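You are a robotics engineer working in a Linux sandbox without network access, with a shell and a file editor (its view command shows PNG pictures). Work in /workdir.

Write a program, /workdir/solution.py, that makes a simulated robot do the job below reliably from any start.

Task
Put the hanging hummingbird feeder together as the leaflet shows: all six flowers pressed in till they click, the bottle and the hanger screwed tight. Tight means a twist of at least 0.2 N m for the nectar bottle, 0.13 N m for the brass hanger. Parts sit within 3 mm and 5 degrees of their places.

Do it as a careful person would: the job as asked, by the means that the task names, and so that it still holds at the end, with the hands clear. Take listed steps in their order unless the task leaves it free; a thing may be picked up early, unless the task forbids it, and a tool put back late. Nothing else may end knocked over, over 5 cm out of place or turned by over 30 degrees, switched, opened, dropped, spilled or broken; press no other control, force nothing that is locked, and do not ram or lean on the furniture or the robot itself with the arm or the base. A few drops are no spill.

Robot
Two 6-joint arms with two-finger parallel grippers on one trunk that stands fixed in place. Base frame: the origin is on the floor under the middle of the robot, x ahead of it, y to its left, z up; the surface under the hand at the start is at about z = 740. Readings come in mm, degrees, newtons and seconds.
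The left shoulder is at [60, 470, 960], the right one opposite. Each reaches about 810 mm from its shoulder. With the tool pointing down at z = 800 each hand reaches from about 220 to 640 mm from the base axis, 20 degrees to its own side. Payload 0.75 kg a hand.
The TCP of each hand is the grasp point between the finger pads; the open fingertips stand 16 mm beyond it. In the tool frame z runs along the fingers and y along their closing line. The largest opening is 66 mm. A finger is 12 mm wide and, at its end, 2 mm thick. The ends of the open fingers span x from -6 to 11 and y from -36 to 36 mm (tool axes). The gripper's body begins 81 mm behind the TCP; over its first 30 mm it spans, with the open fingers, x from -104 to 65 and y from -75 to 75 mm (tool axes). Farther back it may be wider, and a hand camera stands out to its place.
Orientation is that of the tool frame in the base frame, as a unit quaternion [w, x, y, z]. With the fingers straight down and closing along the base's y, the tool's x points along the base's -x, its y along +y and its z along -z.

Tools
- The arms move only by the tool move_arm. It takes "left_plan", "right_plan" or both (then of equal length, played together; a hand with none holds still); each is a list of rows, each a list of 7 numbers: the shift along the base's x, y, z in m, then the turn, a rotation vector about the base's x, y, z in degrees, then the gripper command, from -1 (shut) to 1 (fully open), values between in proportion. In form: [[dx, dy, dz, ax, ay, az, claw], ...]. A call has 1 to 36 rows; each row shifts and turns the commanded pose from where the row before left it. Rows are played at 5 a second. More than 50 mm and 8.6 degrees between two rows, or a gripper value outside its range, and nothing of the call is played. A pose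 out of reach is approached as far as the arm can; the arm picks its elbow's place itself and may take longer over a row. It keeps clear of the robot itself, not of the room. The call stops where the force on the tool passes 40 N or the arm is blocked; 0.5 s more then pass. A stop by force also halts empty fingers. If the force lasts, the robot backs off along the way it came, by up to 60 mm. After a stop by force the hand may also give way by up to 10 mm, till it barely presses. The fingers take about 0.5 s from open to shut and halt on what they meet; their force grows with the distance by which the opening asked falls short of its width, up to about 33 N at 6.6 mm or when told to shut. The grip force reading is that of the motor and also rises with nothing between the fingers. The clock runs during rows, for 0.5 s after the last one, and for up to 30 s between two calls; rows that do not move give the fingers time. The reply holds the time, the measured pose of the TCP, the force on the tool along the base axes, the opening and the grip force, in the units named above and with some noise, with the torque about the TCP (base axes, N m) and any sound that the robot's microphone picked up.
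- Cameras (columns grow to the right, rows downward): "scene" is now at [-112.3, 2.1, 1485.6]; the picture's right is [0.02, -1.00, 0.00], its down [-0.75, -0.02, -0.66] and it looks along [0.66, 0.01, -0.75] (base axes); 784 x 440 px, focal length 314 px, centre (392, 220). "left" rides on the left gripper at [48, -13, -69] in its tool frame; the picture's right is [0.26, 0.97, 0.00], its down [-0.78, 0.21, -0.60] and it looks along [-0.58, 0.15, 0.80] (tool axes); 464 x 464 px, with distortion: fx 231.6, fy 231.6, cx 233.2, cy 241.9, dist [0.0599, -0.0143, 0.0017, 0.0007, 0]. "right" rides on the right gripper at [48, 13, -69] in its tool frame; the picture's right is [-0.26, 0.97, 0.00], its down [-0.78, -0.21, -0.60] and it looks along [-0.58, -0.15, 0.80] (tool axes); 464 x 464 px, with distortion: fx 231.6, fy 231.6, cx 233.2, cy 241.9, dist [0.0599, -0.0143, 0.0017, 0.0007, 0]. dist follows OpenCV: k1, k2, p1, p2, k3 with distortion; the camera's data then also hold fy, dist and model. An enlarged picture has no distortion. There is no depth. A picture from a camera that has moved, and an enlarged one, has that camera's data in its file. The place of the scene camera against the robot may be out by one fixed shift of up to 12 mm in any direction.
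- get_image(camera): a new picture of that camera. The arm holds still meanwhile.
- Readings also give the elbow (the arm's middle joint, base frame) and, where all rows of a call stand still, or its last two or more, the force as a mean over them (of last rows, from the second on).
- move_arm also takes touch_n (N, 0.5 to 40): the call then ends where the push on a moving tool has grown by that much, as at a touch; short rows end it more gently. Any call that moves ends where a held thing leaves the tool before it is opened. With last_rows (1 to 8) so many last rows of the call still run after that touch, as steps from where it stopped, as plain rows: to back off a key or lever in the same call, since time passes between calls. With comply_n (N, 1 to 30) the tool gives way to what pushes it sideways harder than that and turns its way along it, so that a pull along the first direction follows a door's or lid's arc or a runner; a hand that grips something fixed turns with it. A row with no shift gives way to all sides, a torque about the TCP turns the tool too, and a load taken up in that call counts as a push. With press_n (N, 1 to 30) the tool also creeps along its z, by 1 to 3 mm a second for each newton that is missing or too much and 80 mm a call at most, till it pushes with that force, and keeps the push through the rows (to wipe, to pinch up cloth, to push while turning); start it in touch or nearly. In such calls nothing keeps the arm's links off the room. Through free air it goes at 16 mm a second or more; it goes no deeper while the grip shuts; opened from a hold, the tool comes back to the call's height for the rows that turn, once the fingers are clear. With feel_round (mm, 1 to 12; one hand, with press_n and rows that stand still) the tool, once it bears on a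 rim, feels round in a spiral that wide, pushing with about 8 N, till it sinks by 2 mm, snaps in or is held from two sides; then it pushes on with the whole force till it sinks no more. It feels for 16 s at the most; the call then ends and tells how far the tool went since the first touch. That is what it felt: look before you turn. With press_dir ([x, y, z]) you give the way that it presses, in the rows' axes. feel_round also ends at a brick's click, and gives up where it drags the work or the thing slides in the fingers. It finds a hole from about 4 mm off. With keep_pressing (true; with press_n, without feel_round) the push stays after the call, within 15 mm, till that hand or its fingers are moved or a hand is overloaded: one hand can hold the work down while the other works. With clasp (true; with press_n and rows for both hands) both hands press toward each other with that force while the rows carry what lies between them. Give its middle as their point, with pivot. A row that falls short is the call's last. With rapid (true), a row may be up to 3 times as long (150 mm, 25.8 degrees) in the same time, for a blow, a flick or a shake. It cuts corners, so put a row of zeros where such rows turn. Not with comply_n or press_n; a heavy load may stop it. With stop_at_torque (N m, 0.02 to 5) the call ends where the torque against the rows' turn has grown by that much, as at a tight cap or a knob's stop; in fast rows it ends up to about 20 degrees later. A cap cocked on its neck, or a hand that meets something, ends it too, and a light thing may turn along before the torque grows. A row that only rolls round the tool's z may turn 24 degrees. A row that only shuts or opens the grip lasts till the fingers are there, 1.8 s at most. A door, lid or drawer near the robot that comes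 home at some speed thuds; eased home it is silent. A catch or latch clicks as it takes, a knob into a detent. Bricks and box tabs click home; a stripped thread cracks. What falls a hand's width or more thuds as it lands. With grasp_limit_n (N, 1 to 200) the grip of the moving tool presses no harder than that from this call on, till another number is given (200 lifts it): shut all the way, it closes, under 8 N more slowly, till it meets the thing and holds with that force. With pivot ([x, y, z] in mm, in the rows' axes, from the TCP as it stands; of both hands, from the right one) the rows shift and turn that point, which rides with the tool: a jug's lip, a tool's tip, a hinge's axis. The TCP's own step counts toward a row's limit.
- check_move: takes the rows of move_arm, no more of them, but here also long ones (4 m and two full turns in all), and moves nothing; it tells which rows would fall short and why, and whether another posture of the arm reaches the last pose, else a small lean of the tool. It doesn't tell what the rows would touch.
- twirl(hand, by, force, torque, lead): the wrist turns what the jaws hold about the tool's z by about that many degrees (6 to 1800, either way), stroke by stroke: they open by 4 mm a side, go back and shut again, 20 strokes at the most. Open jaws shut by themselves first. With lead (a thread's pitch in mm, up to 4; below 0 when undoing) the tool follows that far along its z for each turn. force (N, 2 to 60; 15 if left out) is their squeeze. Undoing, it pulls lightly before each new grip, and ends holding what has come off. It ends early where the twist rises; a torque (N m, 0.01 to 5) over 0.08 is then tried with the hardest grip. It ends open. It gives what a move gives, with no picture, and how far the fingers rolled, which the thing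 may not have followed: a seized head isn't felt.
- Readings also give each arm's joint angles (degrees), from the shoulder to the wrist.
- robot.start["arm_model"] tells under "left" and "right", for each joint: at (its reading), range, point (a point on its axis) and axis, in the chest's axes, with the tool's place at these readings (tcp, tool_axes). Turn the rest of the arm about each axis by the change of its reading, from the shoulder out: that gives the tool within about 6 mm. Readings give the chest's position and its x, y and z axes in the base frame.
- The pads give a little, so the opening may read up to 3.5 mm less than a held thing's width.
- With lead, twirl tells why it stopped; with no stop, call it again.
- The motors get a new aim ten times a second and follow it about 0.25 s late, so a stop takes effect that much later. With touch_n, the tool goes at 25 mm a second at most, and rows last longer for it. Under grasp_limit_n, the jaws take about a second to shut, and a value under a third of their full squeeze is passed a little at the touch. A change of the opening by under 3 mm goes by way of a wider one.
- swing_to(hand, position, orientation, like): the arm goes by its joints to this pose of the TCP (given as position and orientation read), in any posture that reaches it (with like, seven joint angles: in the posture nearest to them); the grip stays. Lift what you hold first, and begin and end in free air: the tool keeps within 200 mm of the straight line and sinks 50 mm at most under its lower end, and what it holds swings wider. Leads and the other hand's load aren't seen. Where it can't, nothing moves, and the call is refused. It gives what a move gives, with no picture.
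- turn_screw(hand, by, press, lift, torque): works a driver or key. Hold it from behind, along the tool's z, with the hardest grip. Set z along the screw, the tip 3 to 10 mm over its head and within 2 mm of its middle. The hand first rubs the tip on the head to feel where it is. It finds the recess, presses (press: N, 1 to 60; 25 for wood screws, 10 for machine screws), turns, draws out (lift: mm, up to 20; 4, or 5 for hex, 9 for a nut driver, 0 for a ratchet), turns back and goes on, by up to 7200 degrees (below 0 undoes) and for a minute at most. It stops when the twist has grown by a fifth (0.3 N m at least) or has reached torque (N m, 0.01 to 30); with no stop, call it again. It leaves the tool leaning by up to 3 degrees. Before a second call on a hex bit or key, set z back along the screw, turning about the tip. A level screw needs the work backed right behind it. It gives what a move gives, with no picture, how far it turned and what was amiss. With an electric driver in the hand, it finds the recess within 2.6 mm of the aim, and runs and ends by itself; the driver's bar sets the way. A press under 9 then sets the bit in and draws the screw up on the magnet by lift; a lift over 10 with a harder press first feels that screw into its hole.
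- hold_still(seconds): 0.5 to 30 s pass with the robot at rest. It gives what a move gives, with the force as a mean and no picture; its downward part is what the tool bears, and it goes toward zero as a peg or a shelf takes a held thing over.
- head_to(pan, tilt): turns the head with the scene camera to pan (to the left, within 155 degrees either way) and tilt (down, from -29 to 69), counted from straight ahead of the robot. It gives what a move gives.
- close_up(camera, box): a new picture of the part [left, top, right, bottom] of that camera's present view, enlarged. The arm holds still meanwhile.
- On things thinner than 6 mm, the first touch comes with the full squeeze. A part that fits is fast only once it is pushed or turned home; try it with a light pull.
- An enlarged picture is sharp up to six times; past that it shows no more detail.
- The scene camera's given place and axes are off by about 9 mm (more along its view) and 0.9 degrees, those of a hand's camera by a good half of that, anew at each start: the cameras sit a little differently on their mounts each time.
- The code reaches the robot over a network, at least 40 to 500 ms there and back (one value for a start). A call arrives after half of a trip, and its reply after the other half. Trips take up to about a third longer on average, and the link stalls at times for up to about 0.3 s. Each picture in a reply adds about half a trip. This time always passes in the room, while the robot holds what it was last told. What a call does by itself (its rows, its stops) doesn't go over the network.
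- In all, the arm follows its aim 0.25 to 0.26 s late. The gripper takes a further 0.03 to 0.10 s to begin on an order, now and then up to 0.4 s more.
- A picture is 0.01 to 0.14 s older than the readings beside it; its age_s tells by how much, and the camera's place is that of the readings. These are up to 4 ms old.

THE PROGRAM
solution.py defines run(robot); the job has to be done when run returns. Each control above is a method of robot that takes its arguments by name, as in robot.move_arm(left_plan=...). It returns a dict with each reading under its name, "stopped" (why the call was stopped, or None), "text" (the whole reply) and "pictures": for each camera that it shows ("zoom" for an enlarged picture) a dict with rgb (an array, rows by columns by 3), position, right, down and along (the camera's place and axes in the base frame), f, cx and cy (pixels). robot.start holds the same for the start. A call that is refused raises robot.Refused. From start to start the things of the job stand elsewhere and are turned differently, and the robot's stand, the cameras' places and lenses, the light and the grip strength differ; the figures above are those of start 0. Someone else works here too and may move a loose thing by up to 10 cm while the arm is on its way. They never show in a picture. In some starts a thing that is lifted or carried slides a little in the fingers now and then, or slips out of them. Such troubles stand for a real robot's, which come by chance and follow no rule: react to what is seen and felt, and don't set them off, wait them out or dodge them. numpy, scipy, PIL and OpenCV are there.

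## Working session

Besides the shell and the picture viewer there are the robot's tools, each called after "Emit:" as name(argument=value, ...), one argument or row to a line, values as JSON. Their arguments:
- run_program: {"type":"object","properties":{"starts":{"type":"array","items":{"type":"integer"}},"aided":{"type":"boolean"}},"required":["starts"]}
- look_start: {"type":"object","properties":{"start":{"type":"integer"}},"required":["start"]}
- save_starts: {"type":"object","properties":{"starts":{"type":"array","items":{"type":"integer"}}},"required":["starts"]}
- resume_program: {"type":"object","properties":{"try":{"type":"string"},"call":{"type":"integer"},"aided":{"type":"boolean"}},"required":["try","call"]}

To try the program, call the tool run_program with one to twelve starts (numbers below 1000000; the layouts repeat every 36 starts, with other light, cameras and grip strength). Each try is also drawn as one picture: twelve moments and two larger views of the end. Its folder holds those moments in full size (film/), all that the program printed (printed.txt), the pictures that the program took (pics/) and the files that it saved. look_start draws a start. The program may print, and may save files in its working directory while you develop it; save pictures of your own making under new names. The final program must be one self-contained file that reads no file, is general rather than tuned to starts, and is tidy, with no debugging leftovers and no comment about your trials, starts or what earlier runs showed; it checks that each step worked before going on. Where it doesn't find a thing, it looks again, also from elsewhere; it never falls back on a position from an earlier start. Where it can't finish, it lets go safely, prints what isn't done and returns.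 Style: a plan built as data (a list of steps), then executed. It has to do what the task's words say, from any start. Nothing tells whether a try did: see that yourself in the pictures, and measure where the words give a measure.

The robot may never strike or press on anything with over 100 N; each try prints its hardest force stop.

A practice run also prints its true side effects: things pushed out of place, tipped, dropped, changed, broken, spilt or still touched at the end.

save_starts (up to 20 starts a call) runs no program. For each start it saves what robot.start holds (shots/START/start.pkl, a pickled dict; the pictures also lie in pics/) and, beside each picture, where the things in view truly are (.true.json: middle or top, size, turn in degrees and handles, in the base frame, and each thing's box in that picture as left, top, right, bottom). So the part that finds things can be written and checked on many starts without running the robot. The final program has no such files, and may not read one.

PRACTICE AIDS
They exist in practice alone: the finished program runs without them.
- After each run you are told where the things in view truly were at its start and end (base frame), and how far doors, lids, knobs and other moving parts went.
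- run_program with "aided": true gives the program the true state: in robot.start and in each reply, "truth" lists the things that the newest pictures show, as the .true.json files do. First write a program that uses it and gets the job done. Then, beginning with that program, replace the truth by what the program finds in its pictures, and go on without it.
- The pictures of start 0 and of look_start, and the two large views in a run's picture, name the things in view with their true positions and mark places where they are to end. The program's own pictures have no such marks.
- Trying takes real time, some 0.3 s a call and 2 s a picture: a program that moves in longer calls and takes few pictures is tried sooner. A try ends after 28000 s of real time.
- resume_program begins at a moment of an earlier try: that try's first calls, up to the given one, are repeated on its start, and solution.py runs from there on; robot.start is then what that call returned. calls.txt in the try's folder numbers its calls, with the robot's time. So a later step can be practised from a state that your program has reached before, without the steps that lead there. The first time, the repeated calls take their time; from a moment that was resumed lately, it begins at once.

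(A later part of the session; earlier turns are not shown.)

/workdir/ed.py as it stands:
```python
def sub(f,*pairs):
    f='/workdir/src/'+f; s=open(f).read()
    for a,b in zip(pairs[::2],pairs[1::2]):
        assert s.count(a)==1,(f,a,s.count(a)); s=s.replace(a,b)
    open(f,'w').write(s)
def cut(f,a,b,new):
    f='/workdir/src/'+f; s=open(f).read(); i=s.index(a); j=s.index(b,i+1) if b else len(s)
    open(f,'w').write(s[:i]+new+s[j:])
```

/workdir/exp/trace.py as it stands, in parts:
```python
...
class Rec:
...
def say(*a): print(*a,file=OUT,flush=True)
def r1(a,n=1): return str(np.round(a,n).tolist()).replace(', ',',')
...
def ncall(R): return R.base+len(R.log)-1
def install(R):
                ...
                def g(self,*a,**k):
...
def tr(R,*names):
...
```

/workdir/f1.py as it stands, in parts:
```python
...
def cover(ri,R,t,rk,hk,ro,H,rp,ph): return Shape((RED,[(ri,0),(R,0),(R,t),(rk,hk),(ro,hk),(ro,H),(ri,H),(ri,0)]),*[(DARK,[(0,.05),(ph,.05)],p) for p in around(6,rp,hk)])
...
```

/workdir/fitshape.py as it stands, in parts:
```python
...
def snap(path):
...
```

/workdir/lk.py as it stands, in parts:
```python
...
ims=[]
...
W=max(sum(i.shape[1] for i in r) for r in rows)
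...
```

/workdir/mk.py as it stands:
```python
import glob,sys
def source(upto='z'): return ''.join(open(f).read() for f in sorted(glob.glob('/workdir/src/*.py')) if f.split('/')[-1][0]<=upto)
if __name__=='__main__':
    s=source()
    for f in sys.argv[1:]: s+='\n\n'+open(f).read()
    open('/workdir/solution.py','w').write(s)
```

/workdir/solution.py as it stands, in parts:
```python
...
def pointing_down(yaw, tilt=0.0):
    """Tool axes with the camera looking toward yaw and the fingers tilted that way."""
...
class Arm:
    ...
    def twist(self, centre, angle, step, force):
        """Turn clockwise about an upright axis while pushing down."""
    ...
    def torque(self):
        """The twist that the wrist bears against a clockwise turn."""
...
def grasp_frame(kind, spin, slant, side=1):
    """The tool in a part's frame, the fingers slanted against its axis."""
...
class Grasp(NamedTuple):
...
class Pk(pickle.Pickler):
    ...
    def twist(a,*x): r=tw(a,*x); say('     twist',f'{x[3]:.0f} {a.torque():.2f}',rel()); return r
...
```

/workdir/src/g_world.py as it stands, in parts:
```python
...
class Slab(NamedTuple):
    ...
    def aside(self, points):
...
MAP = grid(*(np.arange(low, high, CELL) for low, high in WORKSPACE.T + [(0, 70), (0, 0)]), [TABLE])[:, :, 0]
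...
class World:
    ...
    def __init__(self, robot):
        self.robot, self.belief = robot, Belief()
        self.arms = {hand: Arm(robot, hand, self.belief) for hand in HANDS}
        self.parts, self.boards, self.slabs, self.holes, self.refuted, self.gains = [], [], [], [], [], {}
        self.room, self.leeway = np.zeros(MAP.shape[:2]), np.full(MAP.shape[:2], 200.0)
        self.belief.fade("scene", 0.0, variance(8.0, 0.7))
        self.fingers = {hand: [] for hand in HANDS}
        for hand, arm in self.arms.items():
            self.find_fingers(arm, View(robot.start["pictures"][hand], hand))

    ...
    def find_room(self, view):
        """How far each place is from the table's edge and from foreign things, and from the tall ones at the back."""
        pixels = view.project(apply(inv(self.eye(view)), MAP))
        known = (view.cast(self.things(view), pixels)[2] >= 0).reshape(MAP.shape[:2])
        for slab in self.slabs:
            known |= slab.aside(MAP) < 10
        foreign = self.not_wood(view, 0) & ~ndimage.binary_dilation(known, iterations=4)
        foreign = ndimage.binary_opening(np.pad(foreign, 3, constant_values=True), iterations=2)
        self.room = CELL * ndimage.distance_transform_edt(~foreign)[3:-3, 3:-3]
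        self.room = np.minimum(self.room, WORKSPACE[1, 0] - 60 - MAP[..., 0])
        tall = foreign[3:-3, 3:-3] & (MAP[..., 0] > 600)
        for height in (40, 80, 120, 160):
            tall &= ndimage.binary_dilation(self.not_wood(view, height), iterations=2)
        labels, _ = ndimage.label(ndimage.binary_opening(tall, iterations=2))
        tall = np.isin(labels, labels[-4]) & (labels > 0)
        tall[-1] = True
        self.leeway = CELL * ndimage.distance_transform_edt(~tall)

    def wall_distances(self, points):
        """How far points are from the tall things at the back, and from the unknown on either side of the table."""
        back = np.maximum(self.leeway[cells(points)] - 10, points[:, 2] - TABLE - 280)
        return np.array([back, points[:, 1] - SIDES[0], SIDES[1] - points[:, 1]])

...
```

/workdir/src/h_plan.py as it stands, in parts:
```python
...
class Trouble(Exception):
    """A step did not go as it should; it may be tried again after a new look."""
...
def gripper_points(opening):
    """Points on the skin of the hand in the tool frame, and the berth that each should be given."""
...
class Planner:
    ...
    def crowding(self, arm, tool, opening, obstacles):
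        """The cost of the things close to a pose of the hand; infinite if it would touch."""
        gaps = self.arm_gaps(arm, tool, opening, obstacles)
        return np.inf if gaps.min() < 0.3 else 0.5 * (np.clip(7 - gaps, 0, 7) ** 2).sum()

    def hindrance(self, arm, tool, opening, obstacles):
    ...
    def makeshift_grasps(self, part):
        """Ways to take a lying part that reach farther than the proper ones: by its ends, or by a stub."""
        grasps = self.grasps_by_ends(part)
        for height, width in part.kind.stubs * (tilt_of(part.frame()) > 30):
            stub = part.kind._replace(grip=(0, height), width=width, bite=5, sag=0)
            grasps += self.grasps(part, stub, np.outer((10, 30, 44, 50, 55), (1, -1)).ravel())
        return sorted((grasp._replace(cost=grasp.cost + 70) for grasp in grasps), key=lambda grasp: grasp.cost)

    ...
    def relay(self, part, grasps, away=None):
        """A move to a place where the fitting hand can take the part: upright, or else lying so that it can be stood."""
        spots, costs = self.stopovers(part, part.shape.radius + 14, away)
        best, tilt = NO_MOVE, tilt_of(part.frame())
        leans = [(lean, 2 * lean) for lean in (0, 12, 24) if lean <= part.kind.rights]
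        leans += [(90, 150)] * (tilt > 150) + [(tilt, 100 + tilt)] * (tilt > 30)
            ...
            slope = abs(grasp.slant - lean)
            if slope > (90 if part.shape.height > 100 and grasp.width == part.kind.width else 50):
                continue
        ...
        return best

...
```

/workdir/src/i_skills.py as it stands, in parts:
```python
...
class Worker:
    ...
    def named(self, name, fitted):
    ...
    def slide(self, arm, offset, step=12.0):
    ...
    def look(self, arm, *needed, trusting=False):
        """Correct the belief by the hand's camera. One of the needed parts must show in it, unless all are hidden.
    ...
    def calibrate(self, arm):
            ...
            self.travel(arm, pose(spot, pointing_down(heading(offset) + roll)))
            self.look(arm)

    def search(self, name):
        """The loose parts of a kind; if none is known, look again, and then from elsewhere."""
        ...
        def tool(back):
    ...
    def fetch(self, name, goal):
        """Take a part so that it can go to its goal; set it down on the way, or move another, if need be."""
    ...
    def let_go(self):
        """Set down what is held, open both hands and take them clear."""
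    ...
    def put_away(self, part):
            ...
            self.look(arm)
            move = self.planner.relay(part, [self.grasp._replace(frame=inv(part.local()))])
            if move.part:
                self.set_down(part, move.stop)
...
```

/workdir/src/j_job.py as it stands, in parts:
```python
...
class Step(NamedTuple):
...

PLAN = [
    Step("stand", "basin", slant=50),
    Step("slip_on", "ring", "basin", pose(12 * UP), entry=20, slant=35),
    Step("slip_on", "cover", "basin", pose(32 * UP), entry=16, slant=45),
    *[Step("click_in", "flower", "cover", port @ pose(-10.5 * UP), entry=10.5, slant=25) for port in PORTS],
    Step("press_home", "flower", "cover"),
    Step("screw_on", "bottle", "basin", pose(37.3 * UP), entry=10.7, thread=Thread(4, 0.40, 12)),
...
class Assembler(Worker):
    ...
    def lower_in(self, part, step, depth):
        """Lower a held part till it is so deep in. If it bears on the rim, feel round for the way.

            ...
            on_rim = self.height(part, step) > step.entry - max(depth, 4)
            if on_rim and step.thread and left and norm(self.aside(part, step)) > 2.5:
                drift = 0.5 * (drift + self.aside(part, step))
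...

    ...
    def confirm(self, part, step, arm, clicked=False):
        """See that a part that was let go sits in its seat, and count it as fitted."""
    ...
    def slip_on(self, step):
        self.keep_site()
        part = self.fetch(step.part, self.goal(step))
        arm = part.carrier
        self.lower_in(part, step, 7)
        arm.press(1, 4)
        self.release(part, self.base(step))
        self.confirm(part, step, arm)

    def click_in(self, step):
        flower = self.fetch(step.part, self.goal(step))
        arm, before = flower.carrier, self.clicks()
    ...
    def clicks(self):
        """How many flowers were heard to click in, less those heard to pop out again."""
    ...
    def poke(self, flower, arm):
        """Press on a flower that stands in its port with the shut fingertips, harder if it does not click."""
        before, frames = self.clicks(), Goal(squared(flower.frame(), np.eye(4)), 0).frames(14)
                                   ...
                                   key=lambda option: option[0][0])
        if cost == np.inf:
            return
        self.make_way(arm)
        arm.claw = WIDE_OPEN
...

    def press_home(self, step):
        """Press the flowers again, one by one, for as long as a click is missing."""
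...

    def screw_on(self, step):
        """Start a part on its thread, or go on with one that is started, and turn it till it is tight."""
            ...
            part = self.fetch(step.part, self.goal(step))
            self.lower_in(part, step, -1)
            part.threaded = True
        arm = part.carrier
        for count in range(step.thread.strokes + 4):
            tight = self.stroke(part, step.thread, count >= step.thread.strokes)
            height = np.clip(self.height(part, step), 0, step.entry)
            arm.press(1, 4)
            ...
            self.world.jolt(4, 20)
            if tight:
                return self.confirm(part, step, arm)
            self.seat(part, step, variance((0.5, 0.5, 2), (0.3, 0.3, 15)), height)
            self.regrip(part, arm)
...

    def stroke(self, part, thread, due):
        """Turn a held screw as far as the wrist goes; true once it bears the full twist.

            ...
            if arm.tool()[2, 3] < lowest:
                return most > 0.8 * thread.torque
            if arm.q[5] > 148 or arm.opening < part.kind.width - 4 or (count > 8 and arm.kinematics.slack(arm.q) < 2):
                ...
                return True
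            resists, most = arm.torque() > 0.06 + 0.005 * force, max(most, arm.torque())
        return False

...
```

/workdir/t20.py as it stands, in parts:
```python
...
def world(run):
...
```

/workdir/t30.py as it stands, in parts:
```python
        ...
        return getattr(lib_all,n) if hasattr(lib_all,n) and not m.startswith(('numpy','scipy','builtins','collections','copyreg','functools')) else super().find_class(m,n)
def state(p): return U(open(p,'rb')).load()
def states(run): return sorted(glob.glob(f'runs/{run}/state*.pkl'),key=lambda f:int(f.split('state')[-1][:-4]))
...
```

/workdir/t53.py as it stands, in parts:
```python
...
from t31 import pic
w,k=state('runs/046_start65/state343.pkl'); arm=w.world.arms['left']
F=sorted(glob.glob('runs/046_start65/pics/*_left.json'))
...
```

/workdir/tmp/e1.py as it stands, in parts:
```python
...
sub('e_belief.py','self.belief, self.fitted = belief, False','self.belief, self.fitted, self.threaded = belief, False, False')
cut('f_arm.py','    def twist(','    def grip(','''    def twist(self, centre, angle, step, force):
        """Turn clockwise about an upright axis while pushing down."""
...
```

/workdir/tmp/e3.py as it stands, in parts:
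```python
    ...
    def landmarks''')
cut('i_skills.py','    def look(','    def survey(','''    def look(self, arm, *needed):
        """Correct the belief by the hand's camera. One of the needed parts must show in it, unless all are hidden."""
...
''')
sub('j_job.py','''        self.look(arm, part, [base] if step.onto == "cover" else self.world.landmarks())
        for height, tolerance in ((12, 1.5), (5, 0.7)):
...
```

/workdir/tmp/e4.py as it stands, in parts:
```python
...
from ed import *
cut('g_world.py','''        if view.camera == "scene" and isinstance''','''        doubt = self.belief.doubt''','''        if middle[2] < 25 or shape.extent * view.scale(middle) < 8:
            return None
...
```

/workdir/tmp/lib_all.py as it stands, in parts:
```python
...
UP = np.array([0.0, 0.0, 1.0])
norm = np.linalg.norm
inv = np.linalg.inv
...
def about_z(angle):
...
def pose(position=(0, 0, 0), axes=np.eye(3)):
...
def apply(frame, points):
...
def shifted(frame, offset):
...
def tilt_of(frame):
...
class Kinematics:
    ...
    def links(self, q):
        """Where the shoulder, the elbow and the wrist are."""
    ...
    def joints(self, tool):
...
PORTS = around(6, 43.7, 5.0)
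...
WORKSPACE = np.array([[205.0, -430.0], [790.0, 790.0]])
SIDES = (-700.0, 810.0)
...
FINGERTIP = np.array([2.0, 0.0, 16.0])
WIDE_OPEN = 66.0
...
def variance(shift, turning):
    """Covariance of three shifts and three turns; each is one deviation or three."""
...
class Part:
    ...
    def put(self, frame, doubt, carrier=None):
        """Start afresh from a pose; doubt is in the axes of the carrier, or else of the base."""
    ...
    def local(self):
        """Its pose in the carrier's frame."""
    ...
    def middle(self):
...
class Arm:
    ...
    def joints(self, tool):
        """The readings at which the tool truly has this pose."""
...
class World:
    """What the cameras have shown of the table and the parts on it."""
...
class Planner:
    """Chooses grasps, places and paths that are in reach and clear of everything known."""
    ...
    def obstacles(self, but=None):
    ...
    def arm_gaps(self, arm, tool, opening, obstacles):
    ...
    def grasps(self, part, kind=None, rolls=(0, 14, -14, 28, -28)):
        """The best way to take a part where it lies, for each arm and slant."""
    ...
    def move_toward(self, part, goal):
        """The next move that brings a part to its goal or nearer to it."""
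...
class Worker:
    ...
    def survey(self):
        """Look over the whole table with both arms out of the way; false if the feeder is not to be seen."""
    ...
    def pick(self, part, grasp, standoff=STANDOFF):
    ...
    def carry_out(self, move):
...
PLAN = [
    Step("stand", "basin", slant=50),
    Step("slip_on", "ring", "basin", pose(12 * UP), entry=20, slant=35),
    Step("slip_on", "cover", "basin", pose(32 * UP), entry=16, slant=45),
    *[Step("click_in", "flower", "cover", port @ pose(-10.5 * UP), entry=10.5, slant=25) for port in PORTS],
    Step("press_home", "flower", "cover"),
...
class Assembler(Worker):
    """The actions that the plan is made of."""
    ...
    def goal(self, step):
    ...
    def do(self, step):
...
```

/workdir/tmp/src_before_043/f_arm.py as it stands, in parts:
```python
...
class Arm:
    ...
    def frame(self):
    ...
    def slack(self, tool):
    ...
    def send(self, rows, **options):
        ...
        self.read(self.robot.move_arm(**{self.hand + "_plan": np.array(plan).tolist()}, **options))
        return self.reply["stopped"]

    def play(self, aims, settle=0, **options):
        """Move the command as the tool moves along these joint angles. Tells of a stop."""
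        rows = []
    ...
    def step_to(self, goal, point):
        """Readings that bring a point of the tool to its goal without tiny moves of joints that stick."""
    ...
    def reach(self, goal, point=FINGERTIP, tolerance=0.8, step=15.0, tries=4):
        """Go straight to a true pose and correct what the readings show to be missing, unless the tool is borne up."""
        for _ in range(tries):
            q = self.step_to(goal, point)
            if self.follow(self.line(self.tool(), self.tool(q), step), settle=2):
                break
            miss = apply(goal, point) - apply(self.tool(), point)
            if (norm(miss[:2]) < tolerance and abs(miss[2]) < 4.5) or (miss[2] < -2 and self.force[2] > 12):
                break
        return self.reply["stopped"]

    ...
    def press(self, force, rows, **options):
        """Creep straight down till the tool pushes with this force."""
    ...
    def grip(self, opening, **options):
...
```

```bash
cd /workdir; cat > t55.py <<'E'
from t30 import *
w,k=state('runs/046_start84/state307.pkl'); W=w.world; P=w.planner
b=[p for p in W.parts if p.name=='bottle'][0]
m=P.move_toward(b,w.goal(PLAN[k])); g=m.grasp
print(m.cost,g.spin,g.slant,m.stop[:3,3].round()); t=m.stop@g.frame; print(t.round(2))
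O=P.obstacles(b); names=[p.name for p in W.parts if p is not b]
for back in (0,20,40,65):
    G=P.arm_gaps(g.arm,t@pose(-back*UP),66,O); print(back,[(n,round(x)) for n,x in zip(names,G[-len(O):]) if x<40], G[:4].round())
print(g.arm.kinematics.links(g.arm.joints(t)).round())
print([(p.name,p.middle().round().tolist()) for p in W.parts])
E
python3 t55.py; grep -n "#3[2-9][0-9]\|#4[0-4][0-9]" runs/046_start84/trace.txt | grep look | cut -c1-70 | head -14; python3 lk.py 046_84:307,320,325,340,343,441
```

```text
38.25684607617872 82.681052143723 -66.23515450763959 [349. 122. 749.]
[[ -0.    -1.    -0.   349.  ]
 [ -0.4    0.    -0.92 124.98]
 [  0.92   0.    -0.4  840.18]
 [  0.     0.     0.     1.  ]]
0 [('cover', 9), ('ring', 13), ('basin', 15), ('flower', 16), ('flower', 8), ('flower', 16)] [ 33. 255. 807. 358.]
20 [('cover', 13), ('ring', 20), ('basin', 18), ('flower', 16), ('flower', 10), ('flower', 17)] [ 41. 255. 826. 351.]
40 [('cover', 12), ('ring', 28), ('basin', 17), ('flower', 18), ('flower', 6), ('flower', 18)] [ 49. 256. 844. 343.]
65 [('cover', 15), ('ring', 39), ('basin', 22), ('flower', 15), ('flower', 14), ('flower', 15)] [ 59. 258. 867. 335.]
[[  60.  470.  960.]
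 [ 233.  370. 1191.]
 [ 347.  305.  922.]]
[('cover', [349.0, 338.0, 781.0]), ('ring', [350.0, 338.0, 756.0]), ('basin', [349.0, 338.0, 764.0]), ('bottle', [497.0, 261.0, 769.0]), ('moat', [483.0, 11.0, 762.0]), ('flower', [387.0, 315.0, 776.0]), ('flower', [349.0, 382.0, 776.0]), ('flower', [348.0, 294.0, 776.0]), ('flower', [311.0, 360.0, 776.0]), ('flower', [388.0, 359.0, 776.0]), ('flower', [310.0, 316.0, 776.0]), ('hanger', [332.0, -113.0, 760.0])]
458:  look#320 l BOT* MOA
464:  look#325 l BOT MOA
469:  look#328 l RIN BOT MOA
471:  look#330 l RIN BOT MOA
477:  look#336 l RIN BOT*
482:  look#339 l RIN BOT* COV FLO flo FLO FLO
485:  look#342 l RIN BOT* COV FLO flo FLO
490:  look#347 l RIN BOT* COV FLO flo FLO FLO
494:  look#349 l RIN BOT* COV FLO flo FLO FLO
531:  look#368 l RIN BOT COV flo flo flo flo
535:  look#371 l RIN BOT COV flo flo flo flo
572:  look#393 l RIN BOT COV FLO flo FLO
575:  look#395 l RIN BOT COV FLO flo FLO
615:  look#420 l RIN BOT COV
```

View /workdir/tmp/m.png

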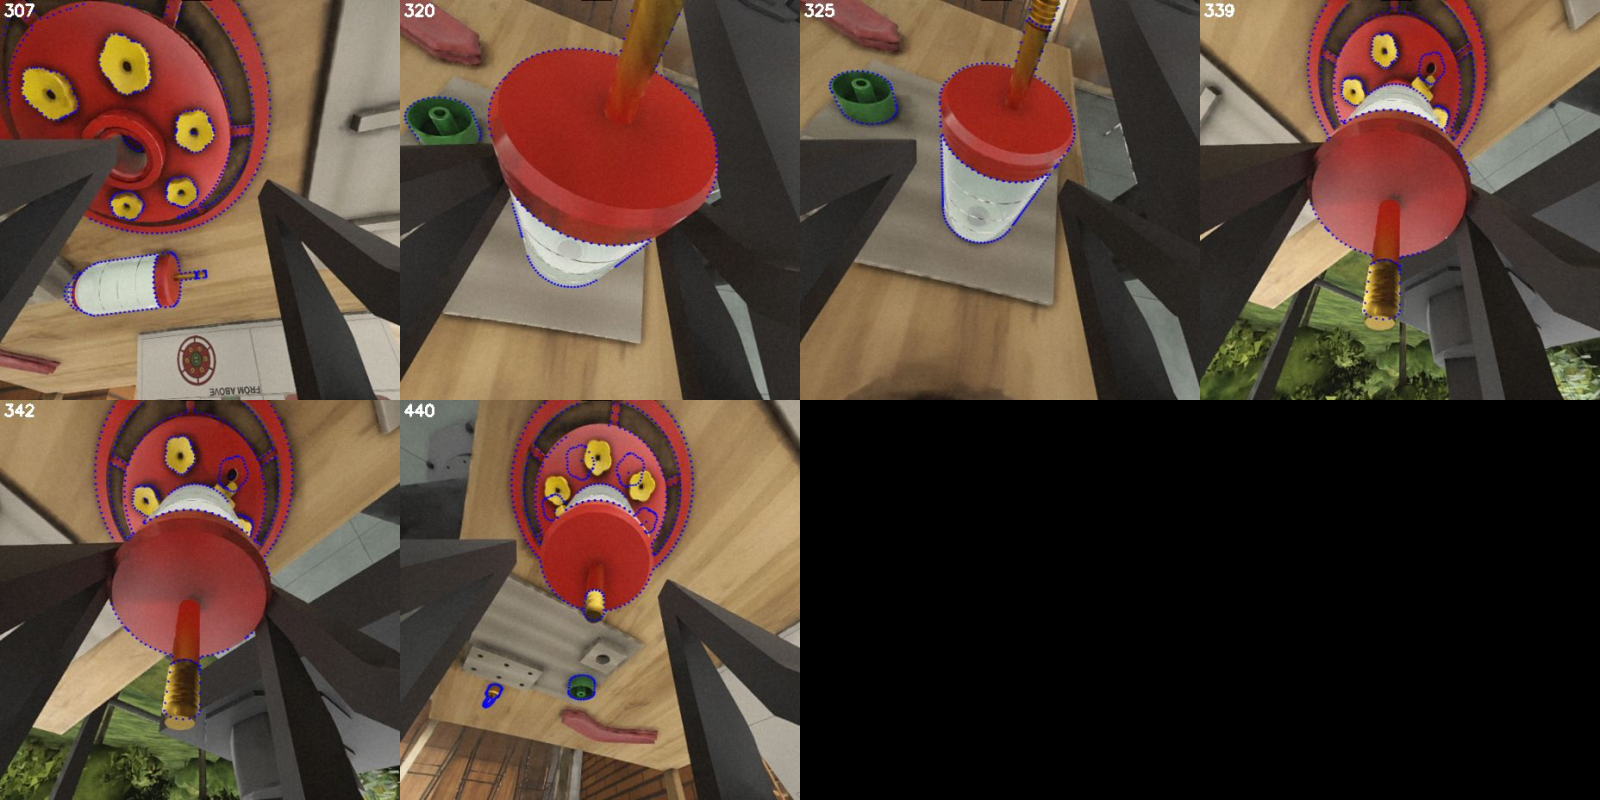

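```bash
cd /workdir; cp -r src tmp/src_before_047; cat > tmp/e.py <<'E'
from ed import *
sub('g_world.py',
'''        self.room, self.leeway = np.zeros(MAP.shape[:2]), np.full(MAP.shape[:2], 200.0)
''','''        self.room, self.leeway, self.sides = np.zeros(MAP.shape[:2]), np.full(MAP.shape[:2], 200.0), SIDES
''',
'''        self.room = np.minimum(self.room, WORKSPACE[1, 0] - 60 - MAP[..., 0])
''','''        self.room = np.minimum(self.room, WORKSPACE[1, 0] - 60 - MAP[..., 0])
        left_edge = MAP[(self.room > 10) & (MAP[..., 0] < 560), 1].max(initial=650) + 10
        self.sides = (SIDES[0], min(SIDES[1], left_edge + 20))
''',
'''        """How far points are from the tall things at the back, and from the unknown on either side of the table."""''',
'''        """How far points are from the tall things at the back, and from the railing and wall beside the table."""''',
'points[:, 1] - SIDES[0], SIDES[1] - points[:, 1]','points[:, 1] - self.sides[0], self.sides[1] - points[:, 1]')
sub('f_arm.py',
'''        """Go straight to a true pose and correct what the readings show to be missing, unless the tool is borne up."""
        for _ in range(tries):
            q = self.step_to(goal, point)
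''','''        """Go straight to a true pose and correct what the readings show to be missing, unless the tool is borne up.

        After a correction that overshot, the next one is aimed short.
        """
        aim, before = goal, np.zeros(3)
        for _ in range(tries):
            q = self.step_to(aim, point)
''',
'''                break
        return self.reply["stopped"]

    def pushing''','''                break
            overshot = miss @ before < -0.5 * before @ before
            before = miss * (1, 1, 0)
            aim = shifted(goal, -0.6 * overshot * before)
        return self.reply["stopped"]

    def pushing''')
sub('h_plan.py',
'''        return np.inf if gaps.min() < 0.3 else 0.5 * (np.clip(7 - gaps, 0, 7) ** 2).sum()
''','''        return np.inf if gaps.min() < 0.3 else 0.5 * (np.clip(7 - gaps, 0, 7) ** 2).sum() + self.threat(tool)

    def threat(self, tool):
        """The cost of having the back of the hand near the fitted flowers, which a light knock takes out."""
        points, _ = gripper_points(WIDE_OPEN)
        back = apply(tool, points[points[:, 2] < -100])
        gaps = [norm(back - part.middle(), axis=1).min() for part in self.world.parts if part.fitted and part.kind.count > 1]
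        return 2.5 * (55 - min([55, *gaps]))
''',
'''        """Ways to take a lying part that reach farther than the proper ones: by its ends, or by a stub."""''',
'''        """Ways to take a part that reach farther than the proper ones: by its ends, or by a stub."""''',
'in part.kind.stubs * (tilt_of(part.frame()) > 30):','in part.kind.stubs[:None if tilt_of(part.frame()) > 30 else 1]:',
'if slope > (90 if part.shape.height > 100 and grasp.width == part.kind.width else 50):',
'if slope > (90 if part.shape.height > 100 and (grasp.width == part.kind.width or tilt < 30) else 50):')
sub('i_skills.py',
'''            move = self.planner.relay(part, [self.grasp._replace(frame=inv(part.local()))])
''','''            as_held, as_planned = self.grasp._replace(frame=inv(part.local()), cost=0), self.grasp._replace(cost=50)
            move = self.planner.relay(part, [as_held, as_planned])
''')
sub('j_job.py',
'''PLAN = [
''','''FLOWERS = [Step("click_in", "flower", "cover", port @ pose(-10.5 * UP), entry=10.5, slant=25) for port in PORTS]
PLAN = [
''',
'''    *[Step("click_in", "flower", "cover", port @ pose(-10.5 * UP), entry=10.5, slant=25) for port in PORTS],
''','''    *FLOWERS,
''',
'norm(self.aside(part, step)) > 2.5:','norm(self.aside(part, step)) > 2:',
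'''        """Press on a flower that stands in its port with the shut fingertips, harder if it does not click."""''',
'''        """Press on a flower with the shut fingertips, harder if it does not click. False if its port is empty."""''',
'''        if cost == np.inf:
            return
''','''        if cost == np.inf:
            return True
''',
'''        self.look(arm)
        arm.grip(0)
''','''        seen = self.look(arm)[flower]
        arm.grip(0)
''',
'''        arm.press(1, 4)
        self.slide(arm, 40 * UP)
        arm.grip(WIDE_OPEN)
''','''        arm.press(1, 4)
        sunk = flower.shape.height - apply(inv(flower.frame()) @ arm.tool(), FINGERTIP)[2]
        self.slide(arm, 40 * UP)
        arm.grip(WIDE_OPEN)
        return seen or sunk < 5 or self.clicks() > before
''',
'''            self.lower_in(part, step, -1)
''','''            if self.clicks() < len(FLOWERS):
                raise Trouble("a flower has come out of its port")
            self.lower_in(part, step, -1)
''',
'''        else:
            part = self.fetch(step.part, self.goal(step))
''','''        else:
            self.press_home(step)
            part = self.fetch(step.part, self.goal(step))
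''')
cut('j_job.py','    def press_home(self, step):','    def screw_on(','''    def occupant(self, step):
        """The flower that was fitted into the port of this step, if any."""
        return next((part for part in self.named(step.part, True) if norm(self.aside(part, step)) < 15), None)

    def press_home(self, _):
        """For as long as a click is missing, press the flowers again one by one, and put back one that has come out."""
        arm = self.planner.fitter
        for step in FLOWERS:
            if self.occupant(step) and self.clicks() < len(FLOWERS):
                self.let_go()
                if not self.poke(self.occupant(step), arm):
                    self.world.parts.remove(self.occupant(step))
            if not self.occupant(step):
                self.click_in(step._replace(slant=45))
        arm.clicks += len(FLOWERS) - self.clicks()

''')
E
python3 tmp/e.py; python3 -c "import dv"; sed -i 's/^def state(p): return/World.sides=SIDES\ndef state(p): return/' t30.py; python3 t55.py | head -10; python3 - <<'E'
from t30 import *
import time
w,k=state('runs/046_start34/state304.pkl'); W=w.world; P=w.planner
b=[p for p in W.parts if p.name=='bottle'][0]
t=time.time(); G=P.makeshift_grasps(b); print([(g.arm.hand,g.spin,g.slant,round(g.cost),round(g.arm.slack(b.frame()@g.frame),1)) for g in G])
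m=P.move_toward(b,w.goal(PLAN[k])); print(m.cost,time.time()-t)
if m.part: print(m.grasp.arm.hand,m.grasp.slant,(b.frame()@m.grasp.frame).round(2),m.stop[:3,3])
E
W=200 ./tv.sh 046_84 730 770 all | grep -v clicks | head -42; cat exp/full.py
```

```text
38.58695689915801 82.681052143723 -66.23515450763959 [349. 122. 749.]
[[ -0.28  -0.71  -0.65 351.11]
 [ -0.28   0.71  -0.65 124.11]
 [  0.92   0.    -0.4  840.18]
 [  0.     0.     0.     1.  ]]
0 [('ring', 29)] [ 33. 145. 787. 369.]
20 [('ring', 31)] [ 41. 135. 800. 364.]
40 [('ring', 36)] [ 49. 123. 813. 359.]
65 [] [ 59. 107. 829. 354.]
[[  60.  470.  960.]
[('left', np.int64(312), 70.0, 171, 2.0), ('right', np.int64(24), 70.0, 174, 1.8), ('left', np.int64(312), 80.0, 178, 1.8), ('right', np.int64(24), 80.0, 180, 1.7)]
209.0898326166293 1.947967529296875
left 70.0 [[ -0.23   0.73   0.64 683.98]
 [  0.25   0.68  -0.69   4.95]
 [ -0.94  -0.    -0.34 889.12]
 [  0.     0.     0.     1.  ]] [481. 710. 740.]
look#730 l RIN BOT COV MOA HAN
height -0.1 entry 12.5 true ?
= hanger ok 468-730 ?
CHECKPOINT 730 flower
press_home flower @730
poke flower left @730
#731 l rows 25 tcp [377.8,277.5,823.2] F [2,-1,2] T -0.03 open 66.0 
look#732 l RIN BOT COV flo flo flo
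#733 l rows 2 tcp [376.9,278.1,824.4] F [2,-1,1] T 0.01 open 0.0 
#734 l rows 4 tcp [374.5,268.8,804.4] F [-4,3,1] T 0.00 open 0.0 
#735 l rows 10 {p: 12} tcp [375.2,268.4,799.5] F [-7,4,12] T 0.00 open 0.0 
#736 l rows 10 {p: 22} tcp [375.7,268.2,799.1] F [-8,6,24] T -0.05 open 0.0 
#737 l rows 4 {p: 1} tcp [375.2,268.1,800] F [0,-0,2] T -0.03 open 0.0 
#738 l rows 5 tcp [375,267.8,837.7] F [-1,0,-2] T 0.01 open 0.0 
#739 l rows 2 tcp [375.7,267.5,839.3] F [2,-1,-2] T 0.03 open 66.0 
poke flower left @739
#740 l rows 27 tcp [387.9,354.4,827.4] F [1,0,0] T 0.01 open 66.0 
look#741 l RIN bot COV FLO FLO FLO FLO
#742 l rows 2 tcp [389,354.6,825] F [-0,0,1] T -0.03 open 0.0 
#743 l rows 4 tcp [381.1,349.9,806.7] F [1,0,1] T 0.02 open 0.0 
#744 l rows 10 {p: 12} tcp [380.9,350.2,798.6] F [3,3,15] T 0.01 open 0.0 
#745 l rows 10 {p: 22} tcp [381.2,350.1,798.3] F [-2,4,25] T 0.01 open 0.0 
#746 l rows 4 {p: 1} tcp [378.6,349.8,799.3] F [1,-0,-0] T -0.03 open 0.0 
#747 l rows 5 tcp [376.6,350.7,839] F [0,-0,-2] T 0.01 open 0.0 
#748 l rows 2 tcp [377.1,350.8,839.7] F [2,-0,-2] T 0.02 open 65.5 
poke flower left @748
#749 l rows 36 tcp [321.4,263.9,966.8] F [0,0,1] T 0.01 open 65.5 
#750 l rows 7 tcp [319.4,266.4,826.8] F [1,-1,2] T 0.00 open 65.5 
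look#751 l RIN BOT COV FLO flo FLO
#752 l rows 2 tcp [319.7,266.9,827.3] F [0,-1,1] T 0.04 open 0.0 
#753 l rows 4 tcp [316.5,261,805.9] F [-1,2,2] T -0.01 open 0.0 
#754 l rows 10 {p: 12} tcp [316.7,260.8,790.3] F [-5,4,12] T 0.00 open 0.0 
#755 l rows 10 {p: 22} tcp [317.1,260.6,790] F [-6,5,22] T 0.00 open 0.0 
#756 l rows 4 {p: 1} tcp [316.2,260.7,790.6] F [-1,0,-0] T 0.01 open 0.0 
#757 l rows 5 tcp [316,260.2,831.5] F [-1,1,-3] T -0.01 open 0.0 
#758 l rows 2 tcp [316.6,259.7,832.4] F [-0,-0,-2] T 0.01 open 66.0 
poke flower left @758
#759 l rows 36 tcp [303.5,321.1,999.6] F [3,-0,2] T -0.03 open 66.0 
#760 l rows 25 tcp [319.8,352.9,830] F [1,0,2] T -0.00 open 66.0 
look#761 l rin BOT COV FLO FLO FLO FLO
#762 l rows 2 tcp [319.2,352.6,828.5] F [-0,-0,1] T -0.01 open 0.0 
#763 l rows 4 tcp [317,361,806] F [1,1,1] T 0.00 open 0.0 
RESUME=None
def true_rel(R,p):
    T=[t for t in R.truth if p.name in t['name'].split()]; B=[t for t in R.truth if 'basin' in t['name'] or 'cover' in t['name'] and p.name not in('cover','ring','basin')]
    if not T or not B: return '?'
    t=min(T,key=lambda t:norm(p.middle()-t['centre'])); d=np.array(t['centre'])-B[0]['centre']
    return f"r{norm(d[:2]):.0f}z{t['centre'][2]:.0f}t{t['tilt']}"
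def run(robot):
    R=Rec(robot); install(R); first=0
    if RESUME:
        w,first=restore(R,RESUME)
        for a in w.arms: a.reply=robot.start
    else: w=Assembler(R)
    do=w.do; h=Assembler.height
    def height(s,p,st):
        v=h(s,p,st); say(f'   height {v:.1f} entry {st.entry} true {true_rel(R,p)}'); return v
    Assembler.height=height
    def rel():
        y={t['name'].split()[-1]:t['yaw'] for t in R.truth}; return f"rel {(y.get('bottle',0)-y.get('basin',0))%360:.0f}/{(y.get('hanger',0)-y.get('bottle',0))%360:.0f}"
    tw=Arm.twist
    def twist(a,*x): r=tw(a,*x); say('     twist',f'{x[3]:.0f} {a.torque():.2f}',rel()); return r
    Arm.twist=twist
    cf=Assembler.confirm
    def confirm(s,p,*x):
        if p.kind.screwed: say('     after',rel())
        return cf(s,p,*x)
    Assembler.confirm=confirm
    def step(st):
        k=next(i for i,x in enumerate(PLAN) if x is st); w.__dict__.pop('do'); checkpoint(R,(w,k),st.part); w.do=step
        n=ncall(R); ok=do(st); p=w.named(st.part,True)
        say(f"= {st.part} {'ok' if ok else 'FAILED'} {n}-{ncall(R)}",*[true_rel(R,q) for q in p]); return ok
    w.do=step
    try: say('= left',[s.part for s in w.work(PLAN[first:])],f'cpu {time.process_time():.0f}')
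    except Exception: say('= CRASH',traceback.format_exc()[-900:].replace('\n','\n= '))
```

```bash
cd /workdir; cat > t56.py <<'E'
from t30 import *
from fitshape import snap
w,k=state('runs/046_start84/state307.pkl'); print([w.world.parts.index(w.occupant(s)) for s in FLOWERS], w.clicks()); w.press_home(None); print(w.clicks())
w,k=state('runs/046_start84/state730.pkl'); print([w.world.parts.index(w.occupant(s)) for s in FLOWERS], w.clicks())
w,k=state('runs/046_start35/state558.pkl'); W,v=snap('runs/046_start35/snap662.gz'); P=w.planner; P.world=W; P.fitter=W.arms['left']
h=[p for p in W.parts if p.name=='hanger'][0]; g=Grasp(5,W.arms['left'],grasp_frame(h.kind,168,0),168,0,np.array([0,0,9.]),26,38)
print(P.relay(h,[g._replace(frame=inv(h.local()))]).cost); m=P.relay(h,[g._replace(frame=inv(h.local()),cost=0),g._replace(cost=50)]); print(m.cost,m.stop[:3,3],(m.stop@inv(h.local())).round(2))
for r in ('046_start65','046_start33','046_start35'):
    w,k=state(states(r)[1]); W=w.world; print(MAP[(W.room > 10) & (MAP[..., 0] < 560), 1].max(initial=650) + 30)
w,k=state('runs/046_start65/state343.pkl'); w.world.sides=(-700,731); P=w.planner
f=[p for p in w.world.parts if p.name=='flower' and not p.fitted][0]; m=P.move_toward(f,w.goal(PLAN[k])); print(m.cost,m.grasp.arm.hand,None if m.stop is None else m.stop[:3,3])
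for arm in w.arms: print(P.arm_gaps(arm,pose((270,np.sign(arm.kinematics.shoulder[1])*540,1090),pointing_down(0)),66,[])[:4].round())
E
python3 t56.py; python3 mk.py; awk 'length>125{print FILENAME": "FNR}' solution.py; python3 -m pyflakes solution.py 2>/dev/null | head; python3 mk.py exp/trace.py exp/full.py
```

```text
[8, 10, 7, 5, 9, 6] 6
6
[8, 10, 7, 5, 9, 6] 5
inf
60.55176109756791 [397. 134. 740.] [[ -0.73   0.69   0.01 396.05]
 [  0.69   0.73  -0.01 134.7 ]
 [ -0.01   0.    -1.   755.97]
 [  0.     0.     0.     1.  ]]
731.0
782.0
818.0
258.75490214520374 right [301.    65.   751.44]
[ 334.  252. 1108.  111.]
[ 334.  471.   80. 1139.]
```

```bash
cd /workdir; cat > exp/rare.py <<'E'
def run(robot):
    R=Rec(robot); install(R); w=Assembler(R); P=w.planner; W=w.world
    def show(*n): say('=',tr(R,*n))
    try:
        FLOWERS[:]=FLOWERS[:2]
        for st in [PLAN[0],PLAN[2],*FLOWERS]: say('=',st.part,w.do(st),ncall(R))
        f=w.occupant(FLOWERS[1]); cover=w.named('cover',True)[0]; old=f.local().copy()
        g=next(g for g in P.grasps(f) if g.slant==0 and g.arm is P.fitter)
        w.pick(f,g); arm=g.arm; w.slide(arm,18*UP,3)
        to=apply(cover.frame()@pose(axes=about_z(130))@old,np.zeros(3))-f.frame()[:3,3]
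        w.slide(arm,to*(1,1,0)); w.slide(arm,-5*UP); arm.grip(40); w.slide(arm,50*UP)
        f.put(cover.frame()@old,variance(.4,1),cover); say('= pulled',w.clicks(),ncall(R))
        W.parts[:]=[p for p in W.parts if p.name!='flower' or p.fitted]
        det=World.detect; World.detect=lambda s,v:det(s,v,lambda place:norm((place-P.site)[:2])<130)
        say('= repair',w.do(Step('press_home','flower','cover')),ncall(R),w.clicks()); show('flower','cover')
        b=w.named('bottle',False)[0]; Planner.TILTS=(70,80); w.let_go()
        m=P.relay(b,P.makeshift_grasps(b)); say('= stub',m.cost,m.grasp.arm.hand,m.grasp.slant,r1(m.stop[:3,3]))
        w.carry_out(m); show('bottle'); w.let_go(); w.survey(); show('bottle')
    except Exception: say('= CRASH',traceback.format_exc()[-900:].replace('\n','\n= '))
E
python3 mk.py exp/trace.py exp/rare.py
```

```text
(no output)
```

Emit:
run_program(
  starts=[1,3],
  aided=true,
)

```text
start 1: the program ran to its end; ended at 352 s after 148 calls; force stops 0; side effects: none; picture: runs/047_start1/film.png
truly, at the start (base frame, mm): feeder basin middle [554.0, 301.0, 764.0], turned -141.0 degrees; perch ring middle [444.0, 551.0, 763.0], turned -83.0 degrees; feeder cover middle [361.0, 119.0, 758.0], turned -93.0 degrees; ant moat middle [500.0, -118.0, 762.0], turned -173.0 degrees; feeder flower middle [486.0, -44.0, 758.0], turned 8.0 degrees; feeder flower middle [346.0, 19.0, 758.0], turned -171.0 degrees; feeder flower middle [461.0, 130.0, 749.0], turned -48.0 degrees; feeder flower middle [605.0, -85.0, 749.0], turned 6.0 degrees; feeder flower middle [340.0, -138.0, 749.0], turned -88.0 degrees; feeder flower middle [468.0, -194.0, 749.0], turned 68.0 degrees; nectar bottle middle [627.0, 1.0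, 821.0], turned -137.0 degrees; brass hanger middle [610.0, 116.0, 761.0], turned 134.0 degrees; right feeder parts board middle [460.0, -5.0, 752.0], turned -90.0 degrees; left feeder parts board middle [444.0, 551.0, 749.0], turned -83.0 degrees
truly, at the end (base frame, mm): feeder basin middle [555.0, 300.0, 764.0], turned -140.0 degrees; perch ring middle [444.0, 551.0, 763.0], turned -83.0 degrees; feeder cover middle [626.0, 267.0, 773.0], turned -66.0 degrees; ant moat middle [500.0, -118.0, 762.0], turned -173.0 degrees; feeder flower middle [486.0, -44.0, 758.0], turned 8.0 degrees; feeder flower middle [583.0, 270.0, 785.0], turned -126.0 degrees; feeder flower middle [607.0, 307.0, 782.0], turned -43.0 degrees; feeder flower middle [340.0, -138.0, 749.0], turned -88.0 degrees; feeder flower middle [468.0, -194.0, 749.0], turned 68.0 degrees; nectar bottle middle [627.0, 1.0, 821.0], turned -137.0 degrees; brass hanger middle [610.0, 116.0, 761.0], turned 134.0 degrees; feeder leaflet middle [849.0, 297.0, 873.0], turned -105.0 degrees; right feeder parts board middle [460.0, -5.0, 752.0], turned -90.0 degrees; left feeder parts board middle [444.0, 551.0, 749.0], turned -83.0 degrees

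start 3: the program ran to its end; ended at 279 s after 121 calls; force stops 0; side effects: none; picture: runs/047_start3/film.png
truly, at the start (base frame, mm): feeder basin middle [429.0, 295.0, 764.0], turned -100.0 degrees; perch ring middle [349.0, 539.0, 763.0], turned -84.0 degrees; feeder cover middle [290.0, 101.0, 758.0], turned -112.0 degrees; ant moat middle [590.0, 33.0, 753.0], turned -21.0 degrees; feeder flower middle [294.0, -176.0, 749.0], turned -90.0 degrees; feeder flower middle [415.0, 138.0, 749.0], turned 90.0 degrees; feeder flower middle [386.0, -20.0, 758.0], turned -175.0 degrees; feeder flower middle [465.0, 128.0, 749.0], turned -138.0 degrees; feeder flower middle [284.0, 212.0, 749.0], turned -159.0 degrees; feeder flower middle [321.0, -14.0, 758.0], turned -159.0 degrees; nectar bottle middle [407.0, -85.0, 830.0], turned -49.0 degrees; brass hanger middle [532.0, -104.0, 750.0], turned -84.0 degrees; right feeder parts board middle [360.0, -5.0, 752.0], turned -90.0 degrees; left feeder parts board middle [349.0, 539.0, 749.0], turned -84.0 degrees; feeder leaflet middle [763.0, 209.0, 873.0], turned -85.0 degrees
truly, at the end (base frame, mm): feeder basin middle [426.0, 296.0, 764.0], turned -98.0 degrees; perch ring middle [349.0, 539.0, 763.0], turned -84.0 degrees; feeder cover middle [511.0, 303.0, 771.0], turned -89.0 degrees; ant moat middle [590.0, 33.0, 753.0], turned -21.0 degrees; feeder flower middle [294.0, -176.0, 749.0], turned -90.0 degrees; feeder flower middle [474.0, 280.0, 781.0], turned 152.0 degrees; feeder flower middle [386.0, -20.0, 758.0], turned -175.0 degrees; feeder flower middle [465.0, 128.0, 749.0], turned -138.0 degrees; feeder flower middle [474.0, 324.0, 780.0], turned -132.0 degrees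; feeder flower middle [321.0, -14.0, 758.0], turned -159.0 degrees; nectar bottle middle [407.0, -85.0, 830.0], turned -49.0 degrees; brass hanger middle [532.0, -104.0, 750.0], turned -84.0 degrees; feeder leaflet middle [763.0, 209.0, 873.0], turned -85.0 degrees; left feeder parts board middle [349.0, 539.0, 749.0], turned -84.0 degrees; right feeder parts board middle [360.0, -5.0, 752.0], turned -90.0 degrees
```

```bash
cd /workdir; grep -H '^=' runs/047_start*/trace.txt | cut -c10-260
```

```text
start1/trace.txt:= basin True 23
start1/trace.txt:= cover True 78
start1/trace.txt:= flower True 106
start1/trace.txt:= flower True 134
start1/trace.txt:= CRASH Traceback (most recent call last):
start1/trace.txt:=   File "solution.py", line 2418, in run
start1/trace.txt:=     w.slide(arm,to*(1,1,0)); w.slide(arm,-5*UP); arm.grip(40); w.slide(arm,50*UP)
start1/trace.txt:=                                                                ~~~~~~~^^^^^^^^^^^
start1/trace.txt:=   File "solution.py", line 1717, in slide
start1/trace.txt:=     self.check(arm, arm.follow(arm.line(arm.tool(), shifted(arm.tool(), offset), step), settle=1))
start1/trace.txt:=     ~~~~~~~~~~^^^^^^^^^^^^^^^^^^^^^^^^^^^^^^^^^^^^^^^^^^^^^^^^^^^^^^^^^^^^^^^^^^^^^^^^^^^^^^^^^^^^
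start1/trace.txt:=   File "solution.py", line 1703, in check
start1/trace.txt:=     raise Trouble(f"the {part.name} has slipped out of the fingers")
start1/trace.txt:= <run_path>.Trouble: the flower has slipped out of the fingers
start1/trace.txt:= 
start3/trace.txt:= basin True 23
start3/trace.txt:= cover True 48
start3/trace.txt:= flower True 78
start3/trace.txt:= flower True 108
start3/trace.txt:= CRASH Traceback (most recent call last):
start3/trace.txt:=   File "solution.py", line 2418, in run
start3/trace.txt:=     w.slide(arm,to*(1,1,0)); w.slide(arm,-5*UP); arm.grip(40); w.slide(arm,50*UP)
start3/trace.txt:=                                                                ~~~~~~~^^^^^^^^^^^
start3/trace.txt:=   File "solution.py", line 1717, in slide
start3/trace.txt:=     self.check(arm, arm.follow(arm.line(arm.tool(), shifted(arm.tool(), offset), step), settle=1))
start3/trace.txt:=     ~~~~~~~~~~^^^^^^^^^^^^^^^^^^^^^^^^^^^^^^^^^^^^^^^^^^^^^^^^^^^^^^^^^^^^^^^^^^^^^^^^^^^^^^^^^^^^
start3/trace.txt:=   File "solution.py", line 1703, in check
start3/trace.txt:=     raise Trouble(f"the {part.name} has slipped out of the fingers")
start3/trace.txt:= <run_path>.Trouble: the flower has slipped out of the fingers
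start3/trace.txt:= 
```

```bash
cd /workdir; cat > tmp/e.py <<'E'
from ed import *
sub('j_job.py',
'''            tight = self.stroke(part, step.thread, count >= step.thread.strokes)
''','''            twist = self.stroke(part, step.thread, count >= step.thread.strokes)
''',
'''            if tight:
                return self.confirm(part, step, arm)
''','''            if twist:
                print(f"The {part.name} is tight at {twist:.2f} N m.")
                return self.confirm(part, step, arm)
''',
'as far as the wrist goes; true once it bears the full twist.','as far as the wrist goes; gives the twist that it bears once it is tight, else 0.',
'return most > 0.8 * thread.torque','return most * (most > 0.8 * thread.torque)',
'''                return True
            resists, most''','''                return arm.torque()
            resists, most''',
'''max(most, arm.torque())
        return False''','''max(most, arm.torque())
        return 0.0''')
E
python3 tmp/e.py; python3 mk.py; awk 'length>125{print FILENAME": "FNR}' solution.py; python3 -c "
import runpy; g=runpy.run_path('solution.py'); print(len(g['PLAN']))"; grep -n "tight\b" solution.py | head; cp solution.py tmp/solution_048.py
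```

```text
14
1951:    torque: float  # N m to tighten to, with a margin over what counts as tight
2190:        """Start a part on its thread, or go on with one that is started, and turn it till it is tight."""
2212:                print(f"The {part.name} is tight at {twist:.2f} N m.")
2216:        raise Trouble(f"the {part.name} does not come tight")
2219:        """Turn a held screw as far as the wrist goes; gives the twist that it bears once it is tight, else 0.
```

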